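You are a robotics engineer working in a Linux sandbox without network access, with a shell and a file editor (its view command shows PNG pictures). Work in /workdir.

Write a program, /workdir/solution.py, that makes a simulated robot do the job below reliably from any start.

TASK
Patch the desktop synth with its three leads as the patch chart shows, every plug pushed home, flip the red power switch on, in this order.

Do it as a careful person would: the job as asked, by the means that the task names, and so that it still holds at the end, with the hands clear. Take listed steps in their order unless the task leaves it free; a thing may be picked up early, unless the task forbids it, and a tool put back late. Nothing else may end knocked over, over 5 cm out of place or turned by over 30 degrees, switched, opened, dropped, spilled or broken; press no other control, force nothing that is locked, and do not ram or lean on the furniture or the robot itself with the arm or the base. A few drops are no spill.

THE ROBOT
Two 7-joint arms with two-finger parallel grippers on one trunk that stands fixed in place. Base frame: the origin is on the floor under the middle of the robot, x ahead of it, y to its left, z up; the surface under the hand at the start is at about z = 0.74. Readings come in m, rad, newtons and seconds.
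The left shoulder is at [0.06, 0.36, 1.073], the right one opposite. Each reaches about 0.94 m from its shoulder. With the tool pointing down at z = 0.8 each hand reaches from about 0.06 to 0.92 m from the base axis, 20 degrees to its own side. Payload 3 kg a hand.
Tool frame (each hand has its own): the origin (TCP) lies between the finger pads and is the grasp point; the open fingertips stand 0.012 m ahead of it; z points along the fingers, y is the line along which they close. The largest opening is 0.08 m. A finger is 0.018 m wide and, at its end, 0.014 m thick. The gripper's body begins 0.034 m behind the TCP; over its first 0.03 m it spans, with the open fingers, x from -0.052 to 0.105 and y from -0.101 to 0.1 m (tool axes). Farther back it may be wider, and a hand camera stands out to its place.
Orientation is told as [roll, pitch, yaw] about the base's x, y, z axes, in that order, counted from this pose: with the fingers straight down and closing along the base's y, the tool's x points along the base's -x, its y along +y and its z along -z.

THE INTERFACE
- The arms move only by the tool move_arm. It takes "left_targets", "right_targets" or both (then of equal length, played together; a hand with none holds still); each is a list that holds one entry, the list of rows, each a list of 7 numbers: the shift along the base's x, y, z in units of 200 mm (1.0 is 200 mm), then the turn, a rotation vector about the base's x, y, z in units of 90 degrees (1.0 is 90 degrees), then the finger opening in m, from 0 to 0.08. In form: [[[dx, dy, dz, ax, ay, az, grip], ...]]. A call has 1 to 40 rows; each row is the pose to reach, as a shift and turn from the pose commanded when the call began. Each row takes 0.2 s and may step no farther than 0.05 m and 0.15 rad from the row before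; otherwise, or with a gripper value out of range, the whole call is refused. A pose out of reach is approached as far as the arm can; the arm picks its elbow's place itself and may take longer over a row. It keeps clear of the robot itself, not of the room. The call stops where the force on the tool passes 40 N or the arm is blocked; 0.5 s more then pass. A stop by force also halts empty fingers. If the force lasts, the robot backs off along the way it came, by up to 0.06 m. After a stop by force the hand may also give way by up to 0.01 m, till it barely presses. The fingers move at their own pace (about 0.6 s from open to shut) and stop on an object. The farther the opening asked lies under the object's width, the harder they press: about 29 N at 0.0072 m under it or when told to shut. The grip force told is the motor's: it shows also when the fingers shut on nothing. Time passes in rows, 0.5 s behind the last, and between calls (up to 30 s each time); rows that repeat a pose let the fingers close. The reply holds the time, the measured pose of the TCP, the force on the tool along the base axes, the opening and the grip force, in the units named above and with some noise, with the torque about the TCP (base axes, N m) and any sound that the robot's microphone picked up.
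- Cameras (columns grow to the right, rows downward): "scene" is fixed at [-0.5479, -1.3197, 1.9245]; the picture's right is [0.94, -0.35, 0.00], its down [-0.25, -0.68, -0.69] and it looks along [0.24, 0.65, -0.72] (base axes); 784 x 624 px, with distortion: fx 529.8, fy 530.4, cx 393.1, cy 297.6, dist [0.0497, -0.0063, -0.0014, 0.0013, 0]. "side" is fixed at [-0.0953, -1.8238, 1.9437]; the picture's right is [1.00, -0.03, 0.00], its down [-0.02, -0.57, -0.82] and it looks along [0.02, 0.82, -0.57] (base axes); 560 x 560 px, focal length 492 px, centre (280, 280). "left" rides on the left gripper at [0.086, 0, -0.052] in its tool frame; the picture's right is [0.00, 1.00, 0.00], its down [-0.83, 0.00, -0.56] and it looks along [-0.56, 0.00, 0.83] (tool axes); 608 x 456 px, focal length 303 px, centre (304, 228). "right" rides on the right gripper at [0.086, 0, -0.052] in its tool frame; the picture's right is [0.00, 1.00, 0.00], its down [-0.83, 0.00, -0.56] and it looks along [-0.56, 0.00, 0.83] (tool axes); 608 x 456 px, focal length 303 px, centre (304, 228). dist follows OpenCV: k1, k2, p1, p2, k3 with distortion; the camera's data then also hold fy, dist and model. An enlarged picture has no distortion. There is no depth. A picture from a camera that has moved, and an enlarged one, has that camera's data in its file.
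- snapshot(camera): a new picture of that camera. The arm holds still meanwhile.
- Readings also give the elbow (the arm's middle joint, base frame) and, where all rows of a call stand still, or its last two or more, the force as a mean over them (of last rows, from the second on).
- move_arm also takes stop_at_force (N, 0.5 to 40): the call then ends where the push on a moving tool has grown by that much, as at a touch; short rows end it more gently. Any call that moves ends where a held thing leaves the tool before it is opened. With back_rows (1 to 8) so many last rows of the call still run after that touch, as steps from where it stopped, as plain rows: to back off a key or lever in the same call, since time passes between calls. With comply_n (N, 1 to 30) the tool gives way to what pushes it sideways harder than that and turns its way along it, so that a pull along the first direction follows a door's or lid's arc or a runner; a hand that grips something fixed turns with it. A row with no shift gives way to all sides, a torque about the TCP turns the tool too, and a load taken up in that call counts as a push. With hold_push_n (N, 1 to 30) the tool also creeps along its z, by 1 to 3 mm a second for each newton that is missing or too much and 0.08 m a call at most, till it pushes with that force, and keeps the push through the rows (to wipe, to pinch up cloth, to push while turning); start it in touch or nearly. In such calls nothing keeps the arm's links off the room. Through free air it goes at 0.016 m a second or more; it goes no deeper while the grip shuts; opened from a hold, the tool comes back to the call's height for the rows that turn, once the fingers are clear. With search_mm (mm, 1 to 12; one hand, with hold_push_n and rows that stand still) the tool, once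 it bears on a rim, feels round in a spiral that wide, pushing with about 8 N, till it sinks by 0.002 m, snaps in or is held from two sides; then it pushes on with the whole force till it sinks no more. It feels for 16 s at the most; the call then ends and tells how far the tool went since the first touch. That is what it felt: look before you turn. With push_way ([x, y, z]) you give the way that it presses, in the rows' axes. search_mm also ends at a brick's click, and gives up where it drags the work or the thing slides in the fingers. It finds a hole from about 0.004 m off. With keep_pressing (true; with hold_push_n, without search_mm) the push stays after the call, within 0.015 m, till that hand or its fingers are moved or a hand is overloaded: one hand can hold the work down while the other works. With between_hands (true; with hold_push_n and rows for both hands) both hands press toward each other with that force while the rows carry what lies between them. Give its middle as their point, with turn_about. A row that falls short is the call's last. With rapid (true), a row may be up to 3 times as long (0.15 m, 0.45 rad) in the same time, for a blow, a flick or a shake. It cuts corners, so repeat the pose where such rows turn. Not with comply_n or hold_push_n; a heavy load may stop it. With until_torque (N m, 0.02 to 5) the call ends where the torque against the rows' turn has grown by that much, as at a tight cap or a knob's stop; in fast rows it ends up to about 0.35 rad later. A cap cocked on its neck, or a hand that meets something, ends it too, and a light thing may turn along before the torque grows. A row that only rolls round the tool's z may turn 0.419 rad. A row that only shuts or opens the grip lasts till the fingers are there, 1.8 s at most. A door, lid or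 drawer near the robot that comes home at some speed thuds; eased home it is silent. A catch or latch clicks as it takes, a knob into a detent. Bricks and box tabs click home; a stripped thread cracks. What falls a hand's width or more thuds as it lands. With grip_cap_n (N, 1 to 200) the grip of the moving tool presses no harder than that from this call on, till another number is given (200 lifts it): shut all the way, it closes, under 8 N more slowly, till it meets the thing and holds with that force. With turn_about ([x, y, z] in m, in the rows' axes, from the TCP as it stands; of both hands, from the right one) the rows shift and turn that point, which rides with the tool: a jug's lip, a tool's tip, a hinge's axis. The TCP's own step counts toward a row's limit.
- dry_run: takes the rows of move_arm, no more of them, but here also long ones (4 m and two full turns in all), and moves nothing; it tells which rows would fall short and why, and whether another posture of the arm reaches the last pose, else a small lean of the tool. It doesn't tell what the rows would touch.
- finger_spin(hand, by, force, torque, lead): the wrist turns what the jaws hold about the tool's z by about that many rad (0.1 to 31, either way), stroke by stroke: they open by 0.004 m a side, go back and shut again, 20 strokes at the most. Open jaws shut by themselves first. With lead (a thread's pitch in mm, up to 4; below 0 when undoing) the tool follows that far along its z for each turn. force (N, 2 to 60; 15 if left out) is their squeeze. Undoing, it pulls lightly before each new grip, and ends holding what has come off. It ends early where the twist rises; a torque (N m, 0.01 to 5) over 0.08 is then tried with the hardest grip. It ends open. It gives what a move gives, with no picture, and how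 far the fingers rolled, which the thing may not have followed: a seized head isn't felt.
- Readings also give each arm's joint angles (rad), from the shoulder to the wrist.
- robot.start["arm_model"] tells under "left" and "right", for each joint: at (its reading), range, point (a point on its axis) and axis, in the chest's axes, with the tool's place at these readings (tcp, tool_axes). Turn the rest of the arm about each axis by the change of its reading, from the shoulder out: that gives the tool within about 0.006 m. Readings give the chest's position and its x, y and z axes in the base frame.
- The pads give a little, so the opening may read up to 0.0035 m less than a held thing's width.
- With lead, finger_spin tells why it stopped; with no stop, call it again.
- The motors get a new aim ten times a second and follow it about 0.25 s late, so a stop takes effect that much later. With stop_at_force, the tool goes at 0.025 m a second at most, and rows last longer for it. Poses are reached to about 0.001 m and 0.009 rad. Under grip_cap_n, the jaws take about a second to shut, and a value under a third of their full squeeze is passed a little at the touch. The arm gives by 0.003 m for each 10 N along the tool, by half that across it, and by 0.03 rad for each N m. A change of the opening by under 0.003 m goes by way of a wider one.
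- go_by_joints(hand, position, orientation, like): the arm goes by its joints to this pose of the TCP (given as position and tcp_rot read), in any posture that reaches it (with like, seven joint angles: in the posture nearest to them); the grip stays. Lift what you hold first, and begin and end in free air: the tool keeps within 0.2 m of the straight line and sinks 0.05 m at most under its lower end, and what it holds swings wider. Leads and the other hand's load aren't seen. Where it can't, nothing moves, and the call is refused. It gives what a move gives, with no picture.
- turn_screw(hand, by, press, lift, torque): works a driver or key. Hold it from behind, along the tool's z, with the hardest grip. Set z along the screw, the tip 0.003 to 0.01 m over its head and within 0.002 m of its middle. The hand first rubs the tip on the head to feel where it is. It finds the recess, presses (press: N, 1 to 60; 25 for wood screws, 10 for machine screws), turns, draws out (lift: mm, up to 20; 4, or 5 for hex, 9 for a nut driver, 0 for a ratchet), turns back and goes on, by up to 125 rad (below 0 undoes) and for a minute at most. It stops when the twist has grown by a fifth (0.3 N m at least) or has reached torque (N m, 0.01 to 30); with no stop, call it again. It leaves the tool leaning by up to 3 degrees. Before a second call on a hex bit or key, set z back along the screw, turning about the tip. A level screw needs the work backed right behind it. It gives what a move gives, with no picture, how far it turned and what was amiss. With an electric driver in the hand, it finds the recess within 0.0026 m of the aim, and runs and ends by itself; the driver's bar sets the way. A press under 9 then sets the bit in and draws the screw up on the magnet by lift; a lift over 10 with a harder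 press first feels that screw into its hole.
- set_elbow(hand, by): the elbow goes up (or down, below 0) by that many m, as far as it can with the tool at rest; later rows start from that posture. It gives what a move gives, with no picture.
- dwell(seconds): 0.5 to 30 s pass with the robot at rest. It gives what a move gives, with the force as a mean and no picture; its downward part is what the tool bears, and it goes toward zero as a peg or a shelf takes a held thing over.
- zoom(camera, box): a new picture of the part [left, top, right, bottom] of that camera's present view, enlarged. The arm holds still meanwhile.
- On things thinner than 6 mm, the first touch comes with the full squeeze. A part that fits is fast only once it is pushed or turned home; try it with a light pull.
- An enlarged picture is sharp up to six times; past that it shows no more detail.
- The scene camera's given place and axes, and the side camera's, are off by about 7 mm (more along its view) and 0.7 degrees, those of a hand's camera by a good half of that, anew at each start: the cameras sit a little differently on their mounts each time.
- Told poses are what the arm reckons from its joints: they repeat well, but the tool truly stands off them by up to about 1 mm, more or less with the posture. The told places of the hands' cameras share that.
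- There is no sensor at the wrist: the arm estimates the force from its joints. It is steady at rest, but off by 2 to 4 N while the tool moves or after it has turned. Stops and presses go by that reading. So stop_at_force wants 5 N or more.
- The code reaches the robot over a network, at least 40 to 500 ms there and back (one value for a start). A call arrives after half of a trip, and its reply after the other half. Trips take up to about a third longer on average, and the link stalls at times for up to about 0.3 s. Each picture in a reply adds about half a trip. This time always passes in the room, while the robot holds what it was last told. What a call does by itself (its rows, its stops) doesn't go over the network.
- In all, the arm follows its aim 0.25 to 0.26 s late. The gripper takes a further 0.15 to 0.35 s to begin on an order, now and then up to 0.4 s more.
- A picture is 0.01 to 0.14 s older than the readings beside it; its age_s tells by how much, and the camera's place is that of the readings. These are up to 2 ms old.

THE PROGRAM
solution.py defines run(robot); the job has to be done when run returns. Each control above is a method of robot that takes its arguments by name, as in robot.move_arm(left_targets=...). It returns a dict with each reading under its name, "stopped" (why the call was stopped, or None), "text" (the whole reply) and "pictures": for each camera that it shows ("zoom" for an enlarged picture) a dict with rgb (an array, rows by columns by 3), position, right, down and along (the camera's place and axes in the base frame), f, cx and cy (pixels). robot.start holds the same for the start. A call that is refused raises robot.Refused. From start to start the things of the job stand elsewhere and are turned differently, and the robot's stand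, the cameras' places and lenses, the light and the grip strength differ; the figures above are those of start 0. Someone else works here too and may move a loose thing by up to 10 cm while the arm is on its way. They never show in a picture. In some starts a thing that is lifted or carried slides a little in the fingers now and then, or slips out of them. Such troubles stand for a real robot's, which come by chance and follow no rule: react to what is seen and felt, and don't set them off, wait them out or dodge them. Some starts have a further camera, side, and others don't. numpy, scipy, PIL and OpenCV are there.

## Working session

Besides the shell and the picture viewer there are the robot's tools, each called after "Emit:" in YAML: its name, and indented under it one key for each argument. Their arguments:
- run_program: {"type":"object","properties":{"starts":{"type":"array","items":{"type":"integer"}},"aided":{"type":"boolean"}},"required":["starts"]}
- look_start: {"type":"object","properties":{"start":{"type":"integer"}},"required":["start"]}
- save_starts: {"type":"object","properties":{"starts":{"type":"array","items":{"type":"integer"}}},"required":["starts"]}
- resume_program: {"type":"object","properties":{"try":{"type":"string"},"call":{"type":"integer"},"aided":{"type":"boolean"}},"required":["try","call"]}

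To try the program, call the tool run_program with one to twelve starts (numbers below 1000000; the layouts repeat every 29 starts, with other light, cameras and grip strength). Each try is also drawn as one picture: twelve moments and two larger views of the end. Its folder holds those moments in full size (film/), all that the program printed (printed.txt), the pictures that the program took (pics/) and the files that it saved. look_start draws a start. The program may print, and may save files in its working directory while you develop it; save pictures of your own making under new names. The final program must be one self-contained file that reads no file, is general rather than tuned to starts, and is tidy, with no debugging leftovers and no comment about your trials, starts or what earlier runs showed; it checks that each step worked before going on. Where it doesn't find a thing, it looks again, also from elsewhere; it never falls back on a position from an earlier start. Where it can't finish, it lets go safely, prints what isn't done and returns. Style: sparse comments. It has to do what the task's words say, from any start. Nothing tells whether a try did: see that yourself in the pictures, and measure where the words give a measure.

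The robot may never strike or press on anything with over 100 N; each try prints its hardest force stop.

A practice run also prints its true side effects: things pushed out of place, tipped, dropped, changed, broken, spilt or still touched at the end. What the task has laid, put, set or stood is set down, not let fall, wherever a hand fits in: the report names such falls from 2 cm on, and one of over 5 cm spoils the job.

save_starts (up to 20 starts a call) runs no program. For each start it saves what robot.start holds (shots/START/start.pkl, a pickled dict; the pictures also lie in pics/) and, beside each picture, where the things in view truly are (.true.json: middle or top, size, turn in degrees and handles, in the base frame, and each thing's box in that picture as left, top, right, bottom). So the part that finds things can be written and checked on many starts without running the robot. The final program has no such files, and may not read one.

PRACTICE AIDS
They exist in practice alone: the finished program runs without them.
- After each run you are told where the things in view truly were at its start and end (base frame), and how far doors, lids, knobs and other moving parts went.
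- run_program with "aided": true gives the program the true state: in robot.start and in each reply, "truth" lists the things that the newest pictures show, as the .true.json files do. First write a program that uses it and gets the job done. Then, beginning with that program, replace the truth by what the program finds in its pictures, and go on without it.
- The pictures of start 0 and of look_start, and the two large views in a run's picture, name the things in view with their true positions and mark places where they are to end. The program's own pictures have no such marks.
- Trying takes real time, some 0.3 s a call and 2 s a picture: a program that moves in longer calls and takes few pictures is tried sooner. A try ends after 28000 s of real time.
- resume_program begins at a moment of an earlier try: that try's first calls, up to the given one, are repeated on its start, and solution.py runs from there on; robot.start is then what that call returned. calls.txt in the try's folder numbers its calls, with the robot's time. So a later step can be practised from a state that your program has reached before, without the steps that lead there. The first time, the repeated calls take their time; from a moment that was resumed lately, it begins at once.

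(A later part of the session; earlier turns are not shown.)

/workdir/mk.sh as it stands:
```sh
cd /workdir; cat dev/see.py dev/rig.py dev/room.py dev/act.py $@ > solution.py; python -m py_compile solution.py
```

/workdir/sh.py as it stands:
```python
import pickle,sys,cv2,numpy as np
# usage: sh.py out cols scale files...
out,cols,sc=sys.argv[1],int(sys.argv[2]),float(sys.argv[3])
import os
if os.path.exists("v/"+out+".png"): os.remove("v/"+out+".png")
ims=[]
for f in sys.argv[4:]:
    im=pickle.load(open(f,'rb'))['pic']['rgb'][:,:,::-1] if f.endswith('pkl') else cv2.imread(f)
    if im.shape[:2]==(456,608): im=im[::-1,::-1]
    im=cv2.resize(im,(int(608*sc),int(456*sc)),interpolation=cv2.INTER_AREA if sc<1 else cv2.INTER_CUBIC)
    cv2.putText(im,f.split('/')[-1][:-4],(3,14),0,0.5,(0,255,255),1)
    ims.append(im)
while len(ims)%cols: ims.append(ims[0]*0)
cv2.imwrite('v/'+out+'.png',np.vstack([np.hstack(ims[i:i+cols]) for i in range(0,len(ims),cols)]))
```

Emit:
run_program:
  starts: [78,107,136,165,194,223,444,473]

```text
start 78: the program ran to its end; ended at 152 s after 59 calls; force stops 0; side effects: none; picture: runs/033_start78/film.png
truly, at the start (base frame, m): yellow synth lead middle [0.747, -0.309, 0.743]; yellow synth plug middle [0.865, -0.297, 0.747], turned -95.0 degrees; yellow synth plug middle [0.862, -0.339, 0.747], turned -95.0 degrees; green synth lead middle [0.661, -0.157, 0.743]; green synth plug middle [0.576, -0.074, 0.747], turned 35.0 degrees; green synth plug middle [0.611, -0.05, 0.747], turned 35.0 degrees; purple synth lead middle [0.564, 0.169, 0.743]; purple synth plug middle [0.683, 0.175, 0.747], turned -97.0 degrees; purple synth plug middle [0.677, 0.133, 0.747], turned -97.0 degrees; red power switch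 middle [0.728, -0.186, 0.857], turned to -14.0 degrees (shut -14.0, open 14.0); thumb nut middle [0.656, -0.537, 0.892], turned -90.0 degrees; desktop synth tune knob middle [0.763, 0.031, 0.86], turned to -20.0 degrees (shut -140.0, open 140.0); desktop synth speed knob middle [0.76, -0.024, 0.86], turned to 40.0 degrees (shut -140.0, open 140.0); valve guard middle [0.656, -0.605, 0.859], turned -90.0 degrees; valve middle [0.656, -0.579, 0.828], turned -90.0 degrees; thumb nut middle [0.656, -0.673, 0.892], turned -90.0 degrees
truly, at the end (base frame, m): yellow synth lead middle [0.747, -0.309, 0.743]; yellow synth plug middle [0.865, -0.297, 0.747], turned -95.0 degrees; yellow synth plug middle [0.862, -0.339, 0.747], turned -95.0 degrees; green synth lead middle [0.578, -0.262, 0.745]; green synth plug middle [0.426, -0.27, 0.747], turned 34.0 degrees; green synth plug middle [0.665, -0.103, 0.747], turned -23.0 degrees; purple synth lead middle [0.564, 0.169, 0.743]; purple synth plug middle [0.683, 0.175, 0.747], turned -97.0 degrees; purple synth plug middle [0.677, 0.133, 0.747], turned -97.0 degrees; red power switch middle [0.728, -0.186, 0.856], turned to -14.0 degrees (shut -14.0, open 14.0); desktop synth cutoff knob middle [0.755, -0.131, 0.86], turned to 75.0 degrees (shut -140.0, open 140.0); desktop synth volume knob middle [0.757, -0.079, 0.86], turned to -60.0 degrees (shut -140.0, open 140.0); desktop synth tune knob middle [0.763, 0.031, 0.86], turned to -20.0 degrees (shut -140.0, open 140.0); desktop synth speed knob middle [0.76, -0.024, 0.86], turned to 40.0 degrees (shut -140.0, open 140.0); desktop synth middle [0.751, -0.079, 0.797], turned -93.0 degrees; thumb nut middle [0.656, -0.537, 0.892], turned -90.0 degrees
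truly, parts that move: red power switch turns from -14 (shut) to 14 (open) degrees: -14 at the start, -14 to -14 on the way, -14 at the end; desktop synth tune knob turns from -140 (shut) to 140 (open) degrees: -20 at the start, -20 to -20 on the way, -20 at the end; desktop synth speed knob turns from -140 (shut) to 140 (open) degrees: 40 at the start, 40 to 40 on the way, 40 at the end; desktop synth cutoff knob turns from -140 (shut) to 140 (open) degrees: 75 at the start, 75 to 75 on the way, 75 at the end; desktop synth volume knob turns from -140 (shut) to 140 (open) degrees: -60 at the start, -60 to -60 on the way, -60 at the end
Stopped: end
Not done: the green plug in LFO OUT, the yellow plug in OSC OUT, the purple plug in FILTER OUT, the green plug in FILTER CUTOFF, the purple plug in AMP IN, the yellow plug in FILTER IN, the power switch

start 107: the program ran to its end; ended at 136 s after 59 calls; force stops 0; side effects: none; picture: runs/033_start107/film.png
truly, at the start (base frame, m): yellow synth lead middle [0.747, -0.309, 0.743]; yellow synth plug middle [0.865, -0.297, 0.747], turned -95.0 degrees; yellow synth plug middle [0.862, -0.339, 0.747], turned -95.0 degrees; green synth lead middle [0.661, -0.157, 0.743]; green synth plug middle [0.576, -0.074, 0.747], turned 35.0 degrees; green synth plug middle [0.611, -0.05, 0.747], turned 35.0 degrees; purple synth lead middle [0.564, 0.169, 0.743]; purple synth plug middle [0.683, 0.175, 0.747], turned -97.0 degrees; purple synth plug middle [0.677, 0.133, 0.747], turned -97.0 degrees; red power switch middle [0.728, -0.186, 0.857], turned to -14.0 degrees (shut -14.0, open 14.0); thumb nut middle [0.656, -0.537, 0.892], turned -90.0 degrees; desktop synth cutoff knob middle [0.755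, -0.131, 0.861], turned to 75.0 degrees (shut -140.0, open 140.0); desktop synth tune knob middle [0.763, 0.031, 0.86], turned to -20.0 degrees (shut -140.0, open 140.0); desktop synth speed knob middle [0.76, -0.024, 0.86], turned to 40.0 degrees (shut -140.0, open 140.0); desktop synth volume knob middle [0.758, -0.079, 0.86], turned to -60.0 degrees (shut -140.0, open 140.0); valve guard middle [0.656, -0.605, 0.859], turned -90.0 degrees
truly, at the end (base frame, m): yellow synth lead middle [0.747, -0.309, 0.743]; yellow synth plug middle [0.865, -0.297, 0.747], turned -95.0 degrees; yellow synth plug middle [0.862, -0.339, 0.747], turned -95.0 degrees; green synth lead middle [0.579, -0.26, 0.744]; green synth plug middle [0.427, -0.27, 0.747], turned 34.0 degrees; green synth plug middle [0.665, -0.1, 0.747], turned -22.0 degrees; purple synth lead middle [0.564, 0.169, 0.743]; purple synth plug middle [0.683, 0.175, 0.747], turned -97.0 degrees; purple synth plug middle [0.677, 0.133, 0.747], turned -97.0 degrees; red power switch middle [0.728, -0.186, 0.856], turned to -14.0 degrees (shut -14.0, open 14.0); desktop synth cutoff knob middle [0.755, -0.131, 0.86], turned to 75.0 degrees (shut -140.0, open 140.0); desktop synth volume knob middle [0.757, -0.079, 0.86], turned to -60.0 degrees (shut -140.0, open 140.0); desktop synth tune knob middle [0.763, 0.031, 0.86], turned to -20.0 degrees (shut -140.0, open 140.0); desktop synth speed knob middle [0.76, -0.024, 0.86], turned to 40.0 degrees (shut -140.0, open 140.0); desktop synth middle [0.751, -0.079, 0.797], turned -93.0 degrees; thumb nut middle [0.656, -0.537, 0.892], turned -90.0 degrees
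truly, parts that move: red power switch turns from -14 (shut) to 14 (open) degrees: -14 at the start, -14 to -14 on the way, -14 at the end; desktop synth cutoff knob turns from -140 (shut) to 140 (open) degrees: 75 at the start, 75 to 75 on the way, 75 at the end; desktop synth tune knob turns from -140 (shut) to 140 (open) degrees: -20 at the start, -20 to -20 on the way, -20 at the end; desktop synth speed knob turns from -140 (shut) to 140 (open) degrees: 40 at the start, 40 to 40 on the way, 40 at the end; desktop synth volume knob turns from -140 (shut) to 140 (open) degrees: -60 at the start, -60 to -60 on the way, -60 at the end
Stopped: end
Not done: the green plug in LFO OUT, the yellow plug in OSC OUT, the purple plug in FILTER OUT, the green plug in FILTER CUTOFF, the purple plug in AMP IN, the yellow plug in FILTER IN, the power switch

start 136: the program ran to its end; ended at 151 s after 59 calls; force stops 0; side effects: none; picture: runs/033_start136/film.png
truly, at the start (base frame, m): yellow synth lead middle [0.747, -0.309, 0.743]; yellow synth plug middle [0.865, -0.297, 0.747], turned -95.0 degrees; yellow synth plug middle [0.862, -0.339, 0.747], turned -95.0 degrees; green synth lead middle [0.661, -0.157, 0.743]; green synth plug middle [0.576, -0.074, 0.747], turned 35.0 degrees; green synth plug middle [0.611, -0.05, 0.747], turned 35.0 degrees; purple synth lead middle [0.564, 0.169, 0.743]; purple synth plug middle [0.683, 0.175, 0.747], turned -97.0 degrees; purple synth plug middle [0.677, 0.133, 0.747], turned -97.0 degrees; red power switch middle [0.728, -0.186, 0.857], turned to -14.0 degrees (shut -14.0, open 14.0); desktop synth tune knob middle [0.763, 0.031, 0.86], turned to -20.0 degrees (shut -140.0, open 140.0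); desktop synth speed knob middle [0.76, -0.024, 0.86], turned to 40.0 degrees (shut -140.0, open 140.0); desktop synth volume knob middle [0.758, -0.079, 0.86], turned to -60.0 degrees (shut -140.0, open 140.0); thumb nut middle [0.656, -0.537, 0.892], turned -90.0 degrees; desktop synth cutoff knob middle [0.755, -0.131, 0.861], turned to 75.0 degrees (shut -140.0, open 140.0); desktop synth middle [0.751, -0.079, 0.797], turned -93.0 degrees
truly, at the end (base frame, m): yellow synth lead middle [0.747, -0.309, 0.743]; yellow synth plug middle [0.865, -0.297, 0.747], turned -95.0 degrees; yellow synth plug middle [0.862, -0.339, 0.747], turned -95.0 degrees; green synth lead middle [0.576, -0.262, 0.744]; green synth plug middle [0.425, -0.273, 0.747], turned 35.0 degrees; green synth plug middle [0.656, -0.101, 0.747], turned -20.0 degrees; purple synth lead middle [0.564, 0.169, 0.743]; purple synth plug middle [0.683, 0.175, 0.747], turned -97.0 degrees; purple synth plug middle [0.677, 0.133, 0.747], turned -97.0 degrees; red power switch middle [0.728, -0.186, 0.856], turned to -14.0 degrees (shut -14.0, open 14.0); desktop synth cutoff knob middle [0.755, -0.131, 0.86], turned to 75.0 degrees (shut -140.0, open 140.0); desktop synth volume knob middle [0.757, -0.079, 0.86], turned to -60.0 degrees (shut -140.0, open 140.0); desktop synth tune knob middle [0.763, 0.031, 0.86], turned to -20.0 degrees (shut -140.0, open 140.0); desktop synth speed knob middle [0.76, -0.024, 0.86], turned to 40.0 degrees (shut -140.0, open 140.0); thumb nut middle [0.656, -0.537, 0.892], turned -90.0 degrees; desktop synth middle [0.751, -0.079, 0.797], turned -93.0 degrees
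truly, parts that move: red power switch turns from -14 (shut) to 14 (open) degrees: -14 at the start, -14 to -14 on the way, -14 at the end; desktop synth tune knob turns from -140 (shut) to 140 (open) degrees: -20 at the start, -20 to -20 on the way, -20 at the end; desktop synth speed knob turns from -140 (shut) to 140 (open) degrees: 40 at the start, 40 to 40 on the way, 40 at the end; desktop synth volume knob turns from -140 (shut) to 140 (open) degrees: -60 at the start, -60 to -60 on the way, -60 at the end; desktop synth cutoff knob turns from -140 (shut) to 140 (open) degrees: 75 at the start, 75 to 75 on the way, 75 at the end
Stopped: end
Not done: the green plug in LFO OUT, the yellow plug in OSC OUT, the purple plug in FILTER OUT, the green plug in FILTER CUTOFF, the purple plug in AMP IN, the yellow plug in FILTER IN, the power switch

start 165: the program ran to its end; ended at 216 s after 98 calls; force stops 0; side effects: none; picture: runs/033_start165/film.png
truly, at the start (base frame, m): yellow synth lead middle [0.747, -0.308, 0.743]; yellow synth plug middle [0.865, -0.297, 0.747], turned -95.0 degrees; yellow synth plug middle [0.862, -0.339, 0.747], turned -95.0 degrees; green synth lead middle [0.661, -0.157, 0.743]; green synth plug middle [0.576, -0.073, 0.747], turned 35.0 degrees; green synth plug middle [0.611, -0.049, 0.747], turned 35.0 degrees; purple synth lead middle [0.564, 0.169, 0.743]; purple synth plug middle [0.683, 0.175, 0.747], turned -97.0 degrees; purple synth plug middle [0.677, 0.133, 0.747], turned -97.0 degrees; red power switch middle [0.728, -0.185, 0.857], turned to -14.0 degrees (shut -14.0, open 14.0); desktop synth tune knob middle [0.763, 0.031, 0.86], turned to -20.0 degrees (shut -140.0, open 140.0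); desktop synth speed knob middle [0.76, -0.024, 0.86], turned to 40.0 degrees (shut -140.0, open 140.0); desktop synth volume knob middle [0.758, -0.079, 0.86], turned to -60.0 degrees (shut -140.0, open 140.0); desktop synth cutoff knob middle [0.755, -0.131, 0.861], turned to 75.0 degrees (shut -140.0, open 140.0); thumb nut middle [0.656, -0.537, 0.892], turned -90.0 degrees
truly, at the end (base frame, m): yellow synth lead middle [0.747, -0.308, 0.743]; yellow synth plug middle [0.865, -0.297, 0.747], turned -95.0 degrees; yellow synth plug middle [0.862, -0.339, 0.747], turned -95.0 degrees; green synth lead middle [0.51, -0.243, 0.745]; green synth plug middle [0.345, -0.262, 0.747], turned 41.0 degrees; green synth plug middle [0.631, -0.097, 0.747], turned -37.0 degrees; purple synth lead middle [0.564, 0.169, 0.743]; purple synth plug middle [0.683, 0.175, 0.747], turned -97.0 degrees; purple synth plug middle [0.677, 0.133, 0.747], turned -97.0 degrees; red power switch middle [0.728, -0.185, 0.856], turned to -14.0 degrees (shut -14.0, open 14.0); desktop synth cutoff knob middle [0.755, -0.131, 0.86], turned to 75.0 degrees (shut -140.0, open 140.0); desktop synth volume knob middle [0.757, -0.079, 0.86], turned to -60.0 degrees (shut -140.0, open 140.0); desktop synth tune knob middle [0.762, 0.031, 0.86], turned to -20.0 degrees (shut -140.0, open 140.0); desktop synth speed knob middle [0.76, -0.024, 0.86], turned to 40.0 degrees (shut -140.0, open 140.0); desktop synth middle [0.751, -0.078, 0.797], turned -93.0 degrees; thumb nut middle [0.656, -0.537, 0.892], turned -90.0 degrees
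truly, parts that move: red power switch turns from -14 (shut) to 14 (open) degrees: -14 at the start, -14 to -14 on the way, -14 at the end; desktop synth tune knob turns from -140 (shut) to 140 (open) degrees: -20 at the start, -20 to -20 on the way, -20 at the end; desktop synth speed knob turns from -140 (shut) to 140 (open) degrees: 40 at the start, 40 to 40 on the way, 40 at the end; desktop synth volume knob turns from -140 (shut) to 140 (open) degrees: -60 at the start, -60 to -60 on the way, -60 at the end; desktop synth cutoff knob turns from -140 (shut) to 140 (open) degrees: 75 at the start, 75 to 75 on the way, 75 at the end
Stopped: end
Not done: the green plug in LFO OUT, the yellow plug in OSC OUT, the purple plug in FILTER OUT, the green plug in FILTER CUTOFF, the purple plug in AMP IN, the yellow plug in FILTER IN, the power switch

start 194: the program ran to its end; ended at 139 s after 59 calls; force stops 0; side effects: none; picture: runs/033_start194/film.png
truly, at the start (base frame, m): yellow synth lead middle [0.747, -0.308, 0.743]; yellow synth plug middle [0.865, -0.297, 0.747], turned -95.0 degrees; yellow synth plug middle [0.862, -0.339, 0.747], turned -95.0 degrees; green synth lead middle [0.661, -0.157, 0.743]; green synth plug middle [0.576, -0.073, 0.747], turned 35.0 degrees; green synth plug middle [0.611, -0.049, 0.747], turned 35.0 degrees; purple synth lead middle [0.564, 0.169, 0.743]; purple synth plug middle [0.683, 0.175, 0.747], turned -97.0 degrees; purple synth plug middle [0.677, 0.133, 0.747], turned -97.0 degrees; red power switch middle [0.728, -0.185, 0.857], turned to -14.0 degrees (shut -14.0, open 14.0); desktop synth tune knob middle [0.763, 0.031, 0.86], turned to -20.0 degrees (shut -140.0, open 140.0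); desktop synth speed knob middle [0.76, -0.024, 0.86], turned to 40.0 degrees (shut -140.0, open 140.0); thumb nut middle [0.656, -0.537, 0.892], turned -90.0 degrees; desktop synth volume knob middle [0.758, -0.079, 0.86], turned to -60.0 degrees (shut -140.0, open 140.0); desktop synth cutoff knob middle [0.755, -0.131, 0.861], turned to 75.0 degrees (shut -140.0, open 140.0); desktop synth middle [0.751, -0.078, 0.797], turned -93.0 degrees
truly, at the end (base frame, m): yellow synth lead middle [0.747, -0.308, 0.743]; yellow synth plug middle [0.865, -0.297, 0.747], turned -95.0 degrees; yellow synth plug middle [0.862, -0.339, 0.747], turned -95.0 degrees; green synth lead middle [0.58, -0.264, 0.745]; green synth plug middle [0.427, -0.272, 0.747], turned 34.0 degrees; green synth plug middle [0.671, -0.107, 0.747], turned -25.0 degrees; purple synth lead middle [0.564, 0.169, 0.743]; purple synth plug middle [0.683, 0.175, 0.747], turned -97.0 degrees; purple synth plug middle [0.677, 0.133, 0.747], turned -97.0 degrees; red power switch middle [0.728, -0.185, 0.856], turned to -14.0 degrees (shut -14.0, open 14.0); desktop synth cutoff knob middle [0.755, -0.131, 0.86], turned to 75.0 degrees (shut -140.0, open 140.0); desktop synth volume knob middle [0.757, -0.079, 0.86], turned to -60.0 degrees (shut -140.0, open 140.0); desktop synth tune knob middle [0.763, 0.031, 0.86], turned to -20.0 degrees (shut -140.0, open 140.0); desktop synth speed knob middle [0.76, -0.024, 0.86], turned to 40.0 degrees (shut -140.0, open 140.0); thumb nut middle [0.656, -0.537, 0.892], turned -90.0 degrees; desktop synth middle [0.751, -0.078, 0.797], turned -93.0 degrees
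truly, parts that move: red power switch turns from -14 (shut) to 14 (open) degrees: -14 at the start, -14 to -14 on the way, -14 at the end; desktop synth tune knob turns from -140 (shut) to 140 (open) degrees: -20 at the start, -20 to -20 on the way, -20 at the end; desktop synth speed knob turns from -140 (shut) to 140 (open) degrees: 40 at the start, 40 to 40 on the way, 40 at the end; desktop synth volume knob turns from -140 (shut) to 140 (open) degrees: -60 at the start, -60 to -60 on the way, -60 at the end; desktop synth cutoff knob turns from -140 (shut) to 140 (open) degrees: 75 at the start, 75 to 75 on the way, 75 at the end
Stopped: end
Not done: the green plug in LFO OUT, the yellow plug in OSC OUT, the purple plug in FILTER OUT, the green plug in FILTER CUTOFF, the purple plug in AMP IN, the yellow plug in FILTER IN, the power switch

start 223: the program ran to its end; ended at 128 s after 59 calls; force stops 0; side effects: none; picture: runs/033_start223/film.png
truly, at the start (base frame, m): yellow synth lead middle [0.747, -0.308, 0.743]; yellow synth plug middle [0.865, -0.297, 0.747], turned -95.0 degrees; yellow synth plug middle [0.862, -0.339, 0.747], turned -95.0 degrees; green synth lead middle [0.661, -0.157, 0.743]; green synth plug middle [0.576, -0.073, 0.747], turned 35.0 degrees; green synth plug middle [0.611, -0.049, 0.747], turned 35.0 degrees; purple synth lead middle [0.564, 0.169, 0.743]; purple synth plug middle [0.683, 0.175, 0.747], turned -97.0 degrees; purple synth plug middle [0.677, 0.133, 0.747], turned -97.0 degrees; red power switch middle [0.728, -0.185, 0.857], turned to -14.0 degrees (shut -14.0, open 14.0); thumb nut middle [0.656, -0.537, 0.892], turned -90.0 degrees; desktop synth cutoff knob middle [0.755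, -0.131, 0.861], turned to 75.0 degrees (shut -140.0, open 140.0); desktop synth tune knob middle [0.763, 0.031, 0.86], turned to -20.0 degrees (shut -140.0, open 140.0); desktop synth speed knob middle [0.76, -0.024, 0.86], turned to 40.0 degrees (shut -140.0, open 140.0); desktop synth volume knob middle [0.758, -0.079, 0.86], turned to -60.0 degrees (shut -140.0, open 140.0); valve guard middle [0.656, -0.605, 0.859], turned -90.0 degrees
truly, at the end (base frame, m): yellow synth lead middle [0.747, -0.308, 0.743]; yellow synth plug middle [0.865, -0.297, 0.747], turned -95.0 degrees; yellow synth plug middle [0.862, -0.339, 0.747], turned -95.0 degrees; green synth lead middle [0.576, -0.259, 0.745]; green synth plug middle [0.425, -0.272, 0.747], turned 35.0 degrees; green synth plug middle [0.655, -0.097, 0.747], turned -20.0 degrees; purple synth lead middle [0.564, 0.169, 0.743]; purple synth plug middle [0.683, 0.175, 0.747], turned -97.0 degrees; purple synth plug middle [0.677, 0.133, 0.747], turned -97.0 degrees; red power switch middle [0.728, -0.185, 0.856], turned to -14.0 degrees (shut -14.0, open 14.0); desktop synth cutoff knob middle [0.755, -0.131, 0.86], turned to 75.0 degrees (shut -140.0, open 140.0); desktop synth volume knob middle [0.757, -0.079, 0.86], turned to -60.0 degrees (shut -140.0, open 140.0); desktop synth tune knob middle [0.763, 0.031, 0.86], turned to -20.0 degrees (shut -140.0, open 140.0); desktop synth speed knob middle [0.76, -0.024, 0.86], turned to 40.0 degrees (shut -140.0, open 140.0); desktop synth middle [0.751, -0.078, 0.797], turned -93.0 degrees; thumb nut middle [0.656, -0.537, 0.892], turned -90.0 degrees
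truly, parts that move: red power switch turns from -14 (shut) to 14 (open) degrees: -14 at the start, -14 to -14 on the way, -14 at the end; desktop synth cutoff knob turns from -140 (shut) to 140 (open) degrees: 75 at the start, 75 to 75 on the way, 75 at the end; desktop synth tune knob turns from -140 (shut) to 140 (open) degrees: -20 at the start, -20 to -20 on the way, -20 at the end; desktop synth speed knob turns from -140 (shut) to 140 (open) degrees: 40 at the start, 40 to 40 on the way, 40 at the end; desktop synth volume knob turns from -140 (shut) to 140 (open) degrees: -60 at the start, -60 to -60 on the way, -60 at the end
Stopped: end
Not done: the green plug in LFO OUT, the yellow plug in OSC OUT, the purple plug in FILTER OUT, the green plug in FILTER CUTOFF, the purple plug in AMP IN, the yellow plug in FILTER IN, the power switch

start 444: the program ran to its end; ended at 130 s after 60 calls; force stops 0; side effects: none; picture: runs/033_start444/film.png
truly, at the start (base frame, m): yellow synth lead middle [0.654, -0.315, 0.743]; yellow synth plug middle [0.742, -0.271, 0.747], turned -49.0 degrees; yellow synth plug middle [0.77, -0.303, 0.747], turned -49.0 degrees; green synth lead middle [0.66, -0.158, 0.743]; green synth plug middle [0.588, -0.064, 0.747], turned 27.0 degrees; green synth plug middle [0.625, -0.045, 0.747], turned 27.0 degrees; purple synth lead middle [0.617, 0.22, 0.743]; purple synth plug middle [0.73, 0.255, 0.747], turned -83.0 degrees; purple synth plug middle [0.735, 0.213, 0.747], turned -83.0 degrees; red power switch middle [0.724, -0.122, 0.857], turned to -14.0 degrees (shut -14.0, open 14.0); thumb nut middle [0.606, -0.487, 0.892], turned -90.0 degrees; desktop synth cutoff knob middle [0.758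, -0.071, 0.86], turned to 75.0 degrees (shut -140.0, open 140.0); valve guard middle [0.606, -0.555, 0.859], turned -90.0 degrees
truly, at the end (base frame, m): yellow synth lead middle [0.654, -0.315, 0.743]; yellow synth plug middle [0.742, -0.272, 0.747], turned -48.0 degrees; yellow synth plug middle [0.77, -0.303, 0.747], turned -49.0 degrees; green synth lead middle [0.546, -0.246, 0.743]; green synth plug middle [0.44, -0.16, 0.747], turned 34.0 degrees; green synth plug middle [0.621, -0.122, 0.747], turned -23.0 degrees; purple synth lead middle [0.617, 0.22, 0.743]; purple synth plug middle [0.73, 0.255, 0.747], turned -83.0 degrees; purple synth plug middle [0.735, 0.213, 0.747], turned -83.0 degrees; red power switch middle [0.724, -0.122, 0.856], turned to -14.0 degrees (shut -14.0, open 14.0); thumb nut middle [0.606, -0.487, 0.892], turned -90.0 degrees; desktop synth cutoff knob middle [0.758, -0.071, 0.86], turned to 75.0 degrees (shut -140.0, open 140.0); desktop synth tune knob middle [0.784, 0.089, 0.86], turned to -20.0 degrees (shut -140.0, open 140.0); desktop synth speed knob middle [0.775, 0.035, 0.86], turned to 40.0 degrees (shut -140.0, open 140.0); desktop synth volume knob middle [0.766, -0.02, 0.86], turned to -60.0 degrees (shut -140.0, open 140.0); scrap tray middle [0.62, -0.375, 0.754], turned -88.0 degrees
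truly, parts that move: red power switch turns from -14 (shut) to 14 (open) degrees: -14 at the start, -14 to -14 on the way, -14 at the end; desktop synth cutoff knob turns from -140 (shut) to 140 (open) degrees: 75 at the start, 75 to 75 on the way, 75 at the end; desktop synth tune knob turns from -140 (shut) to 140 (open) degrees: -20 at the start, -20 to -20 on the way, -20 at the end; desktop synth speed knob turns from -140 (shut) to 140 (open) degrees: 40 at the start, 40 to 40 on the way, 40 at the end; desktop synth volume knob turns from -140 (shut) to 140 (open) degrees: -60 at the start, -60 to -60 on the way, -60 at the end
Stopped: end
Not done: the green plug in LFO OUT, the yellow plug in OSC OUT, the purple plug in FILTER OUT, the green plug in FILTER CUTOFF, the purple plug in AMP IN, the yellow plug in FILTER IN, the power switch

start 473: the program ran to its end; ended at 119 s after 57 calls; force stops 0; side effects: none; picture: runs/033_start473/film.png
truly, at the start (base frame, m): yellow synth lead middle [0.654, -0.315, 0.743]; yellow synth plug middle [0.742, -0.272, 0.747], turned -49.0 degrees; yellow synth plug middle [0.77, -0.303, 0.747], turned -49.0 degrees; green synth lead middle [0.66, -0.159, 0.743]; green synth plug middle [0.588, -0.064, 0.747], turned 27.0 degrees; green synth plug middle [0.625, -0.045, 0.747], turned 27.0 degrees; purple synth lead middle [0.617, 0.219, 0.743]; purple synth plug middle [0.73, 0.255, 0.747], turned -83.0 degrees; purple synth plug middle [0.735, 0.213, 0.747], turned -83.0 degrees; red power switch middle [0.724, -0.122, 0.857], turned to -14.0 degrees (shut -14.0, open 14.0); thumb nut middle [0.606, -0.487, 0.892], turned -90.0 degrees; desktop synth cutoff knob middle [0.758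, -0.071, 0.86], turned to 75.0 degrees (shut -140.0, open 140.0); scrap tray middle [0.62, -0.375, 0.754], turned -88.0 degrees; desktop synth volume knob middle [0.766, -0.02, 0.86], turned to -60.0 degrees (shut -140.0, open 140.0); valve guard middle [0.606, -0.555, 0.859], turned -90.0 degrees; valve middle [0.606, -0.529, 0.828], turned -90.0 degrees
truly, at the end (base frame, m): yellow synth lead middle [0.654, -0.315, 0.743]; yellow synth plug middle [0.742, -0.272, 0.747], turned -49.0 degrees; yellow synth plug middle [0.77, -0.303, 0.747], turned -49.0 degrees; green synth lead middle [0.562, -0.189, 0.743]; green synth plug middle [0.448, -0.11, 0.747], turned 42.0 degrees; green synth plug middle [0.619, -0.061, 0.747], turned -12.0 degrees; purple synth lead middle [0.617, 0.219, 0.743]; purple synth plug middle [0.73, 0.255, 0.747], turned -83.0 degrees; purple synth plug middle [0.735, 0.213, 0.747], turned -83.0 degrees; red power switch middle [0.724, -0.122, 0.856], turned to -14.0 degrees (shut -14.0, open 14.0); thumb nut middle [0.606, -0.487, 0.892], turned -90.0 degrees; desktop synth cutoff knob middle [0.758, -0.071, 0.86], turned to 75.0 degrees (shut -140.0, open 140.0); desktop synth tune knob middle [0.784, 0.089, 0.86], turned to -20.0 degrees (shut -140.0, open 140.0); desktop synth speed knob middle [0.775, 0.034, 0.86], turned to 40.0 degrees (shut -140.0, open 140.0); desktop synth volume knob middle [0.766, -0.02, 0.86], turned to -60.0 degrees (shut -140.0, open 140.0); scrap tray middle [0.62, -0.375, 0.754], turned -88.0 degrees
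truly, parts that move: red power switch turns from -14 (shut) to 14 (open) degrees: -14 at the start, -14 to -14 on the way, -14 at the end; desktop synth cutoff knob turns from -140 (shut) to 140 (open) degrees: 75 at the start, 75 to 75 on the way, 75 at the end; desktop synth volume knob turns from -140 (shut) to 140 (open) degrees: -60 at the start, -60 to -60 on the way, -60 at the end; desktop synth tune knob turns from -140 (shut) to 140 (open) degrees: -20 at the start, -20 to -20 on the way, -20 at the end; desktop synth speed knob turns from -140 (shut) to 140 (open) degrees: 40 at the start, 40 to 40 on the way, 40 at the end
Stopped: end
Not done: the green plug in LFO OUT, the yellow plug in OSC OUT, the purple plug in FILTER OUT, the green plug in FILTER CUTOFF, the purple plug in AMP IN, the yellow plug in FILTER IN, the power switch
```

```bash
cd /workdir && for r in 033_start165 033_start444 033_start473 033_start194; do grep '^#' runs/$r/log.txt | cut -c1-130; done; ls runs/033_start165/p0[3-9]* runs/033_start194/p0[3-9]* runs/033_start473/p0[3-9]*
```

```text
# 24 t36 inspect green -> green ['P[-108, -10, 6]128/0', 'P[-75, 16, 6]128/0'] cable14
# 24 t36 pinch -> right
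# 24 t36 best_grasp -> G(right P[-108, -10, 6]128/0 skew180 lean30 op28 c0.7)
# 61 t129 inspect green -> green ['P[-257, -209, -3]146/-0'] cable21
# 61 t129 pinch -> right
# 61 t129 best_grasp -> G(right R[-165, -211, -7]27/0 skew0 lean6 op20 c0.8)
# 98 t215 inspect green -> green ['P[-63, -31, 7]55/0'] cable19
# 98 t215 best_grasp -> G(right P[-63, -31, 7]55/0 skew-20 lean30 op36 c1.0)
# 24 t37 inspect green -> green ['P[-96, -79, 7]127/0', 'P[-62, -54, 7]126/0'] cable20
# 24 t37 pinch -> right
# 24 t37 best_grasp -> G(right P[-96, -79, 7]127/0 skew180 lean30 op28 c0.9)
# 60 t130 inspect green -> green ['P[-61, -133, 7]76/0', 'P[-226, -197, 7]133/-0'] cable20
# 60 t130 best_grasp -> G(right P[-226, -197, 7]133/-0 skew0 lean30 op28 c0.1)
# 24 t37 inspect green -> green ['P[-96, -80, 7]126/0', 'P[-62, -55, 7]127/-0'] cable18
# 24 t37 pinch -> right
# 24 t37 best_grasp -> G(right P[-96, -80, 7]126/0 skew195 lean6 op34 c1.0)
# 49 put_down<free !! ["stopped in row 11 (right hand): the force on the tool changed by as much as was asked; the commanded pose 
# 57 t118 inspect green -> green ['P[-225, -146, 7]142/0', 'P[-72, -74, 7]87/0'] cable23
# 57 t118 best_grasp -> G(right P[-225, -146, 7]142/0 skew0 lean30 op28 c0.2)
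# 24 t42 inspect green -> green ['P[-111, -11, 6]128/0', 'P[-78, 14, 6]128/-0'] cable16
# 24 t42 pinch -> right
# 24 t42 best_grasp -> G(right P[-111, -11, 6]128/0 skew180 lean6 op28 c0.3)
# 59 t138 inspect green -> green ['P[-251, -217, 7]127/-0', 'P[-23, -42, 7]68/0'] cable21
# 59 t138 best_grasp -> G(right P[-251, -217, 7]127/-0 skew0 lean30 op28 c0.1)
runs/033_start165/p042.pkl
runs/033_start165/p058.pkl
runs/033_start165/p059.pkl
runs/033_start165/p060.pkl
runs/033_start165/p061.pkl
runs/033_start165/p067.pkl
runs/033_start165/p079.pkl
runs/033_start165/p095.pkl
runs/033_start165/p096.pkl
runs/033_start165/p097.pkl
runs/033_start165/p098.pkl
runs/033_start194/p041.pkl
runs/033_start194/p057.pkl
runs/033_start194/p058.pkl
runs/033_start194/p059.pkl
runs/033_start473/p041.pkl
runs/033_start473/p055.pkl
runs/033_start473/p056.pkl
runs/033_start473/p057.pkl
```

```bash
cd /workdir && python sh.py a 3 0.8 runs/033_start165/p042.pkl runs/033_start165/p059.pkl runs/033_start165/p096.pkl runs/033_start194/p041.pkl runs/033_start194/p058.pkl runs/033_start473/p056.pkl
```

```text
(no output)
```

View /workdir/v/a.png

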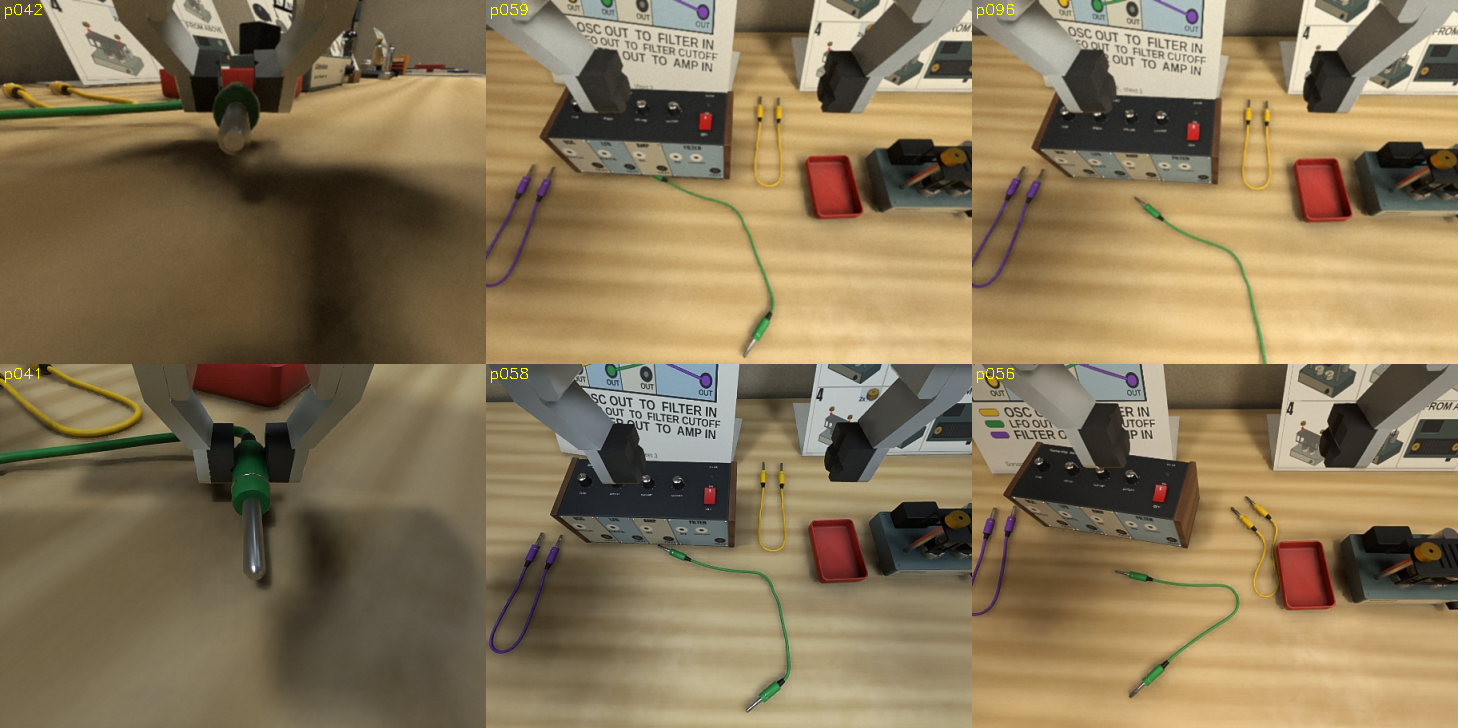

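```bash
cd /workdir && cp dev/act.py dev/act_033.py && sh mk.sh dev/hook.py
```

```text
(no output)
```

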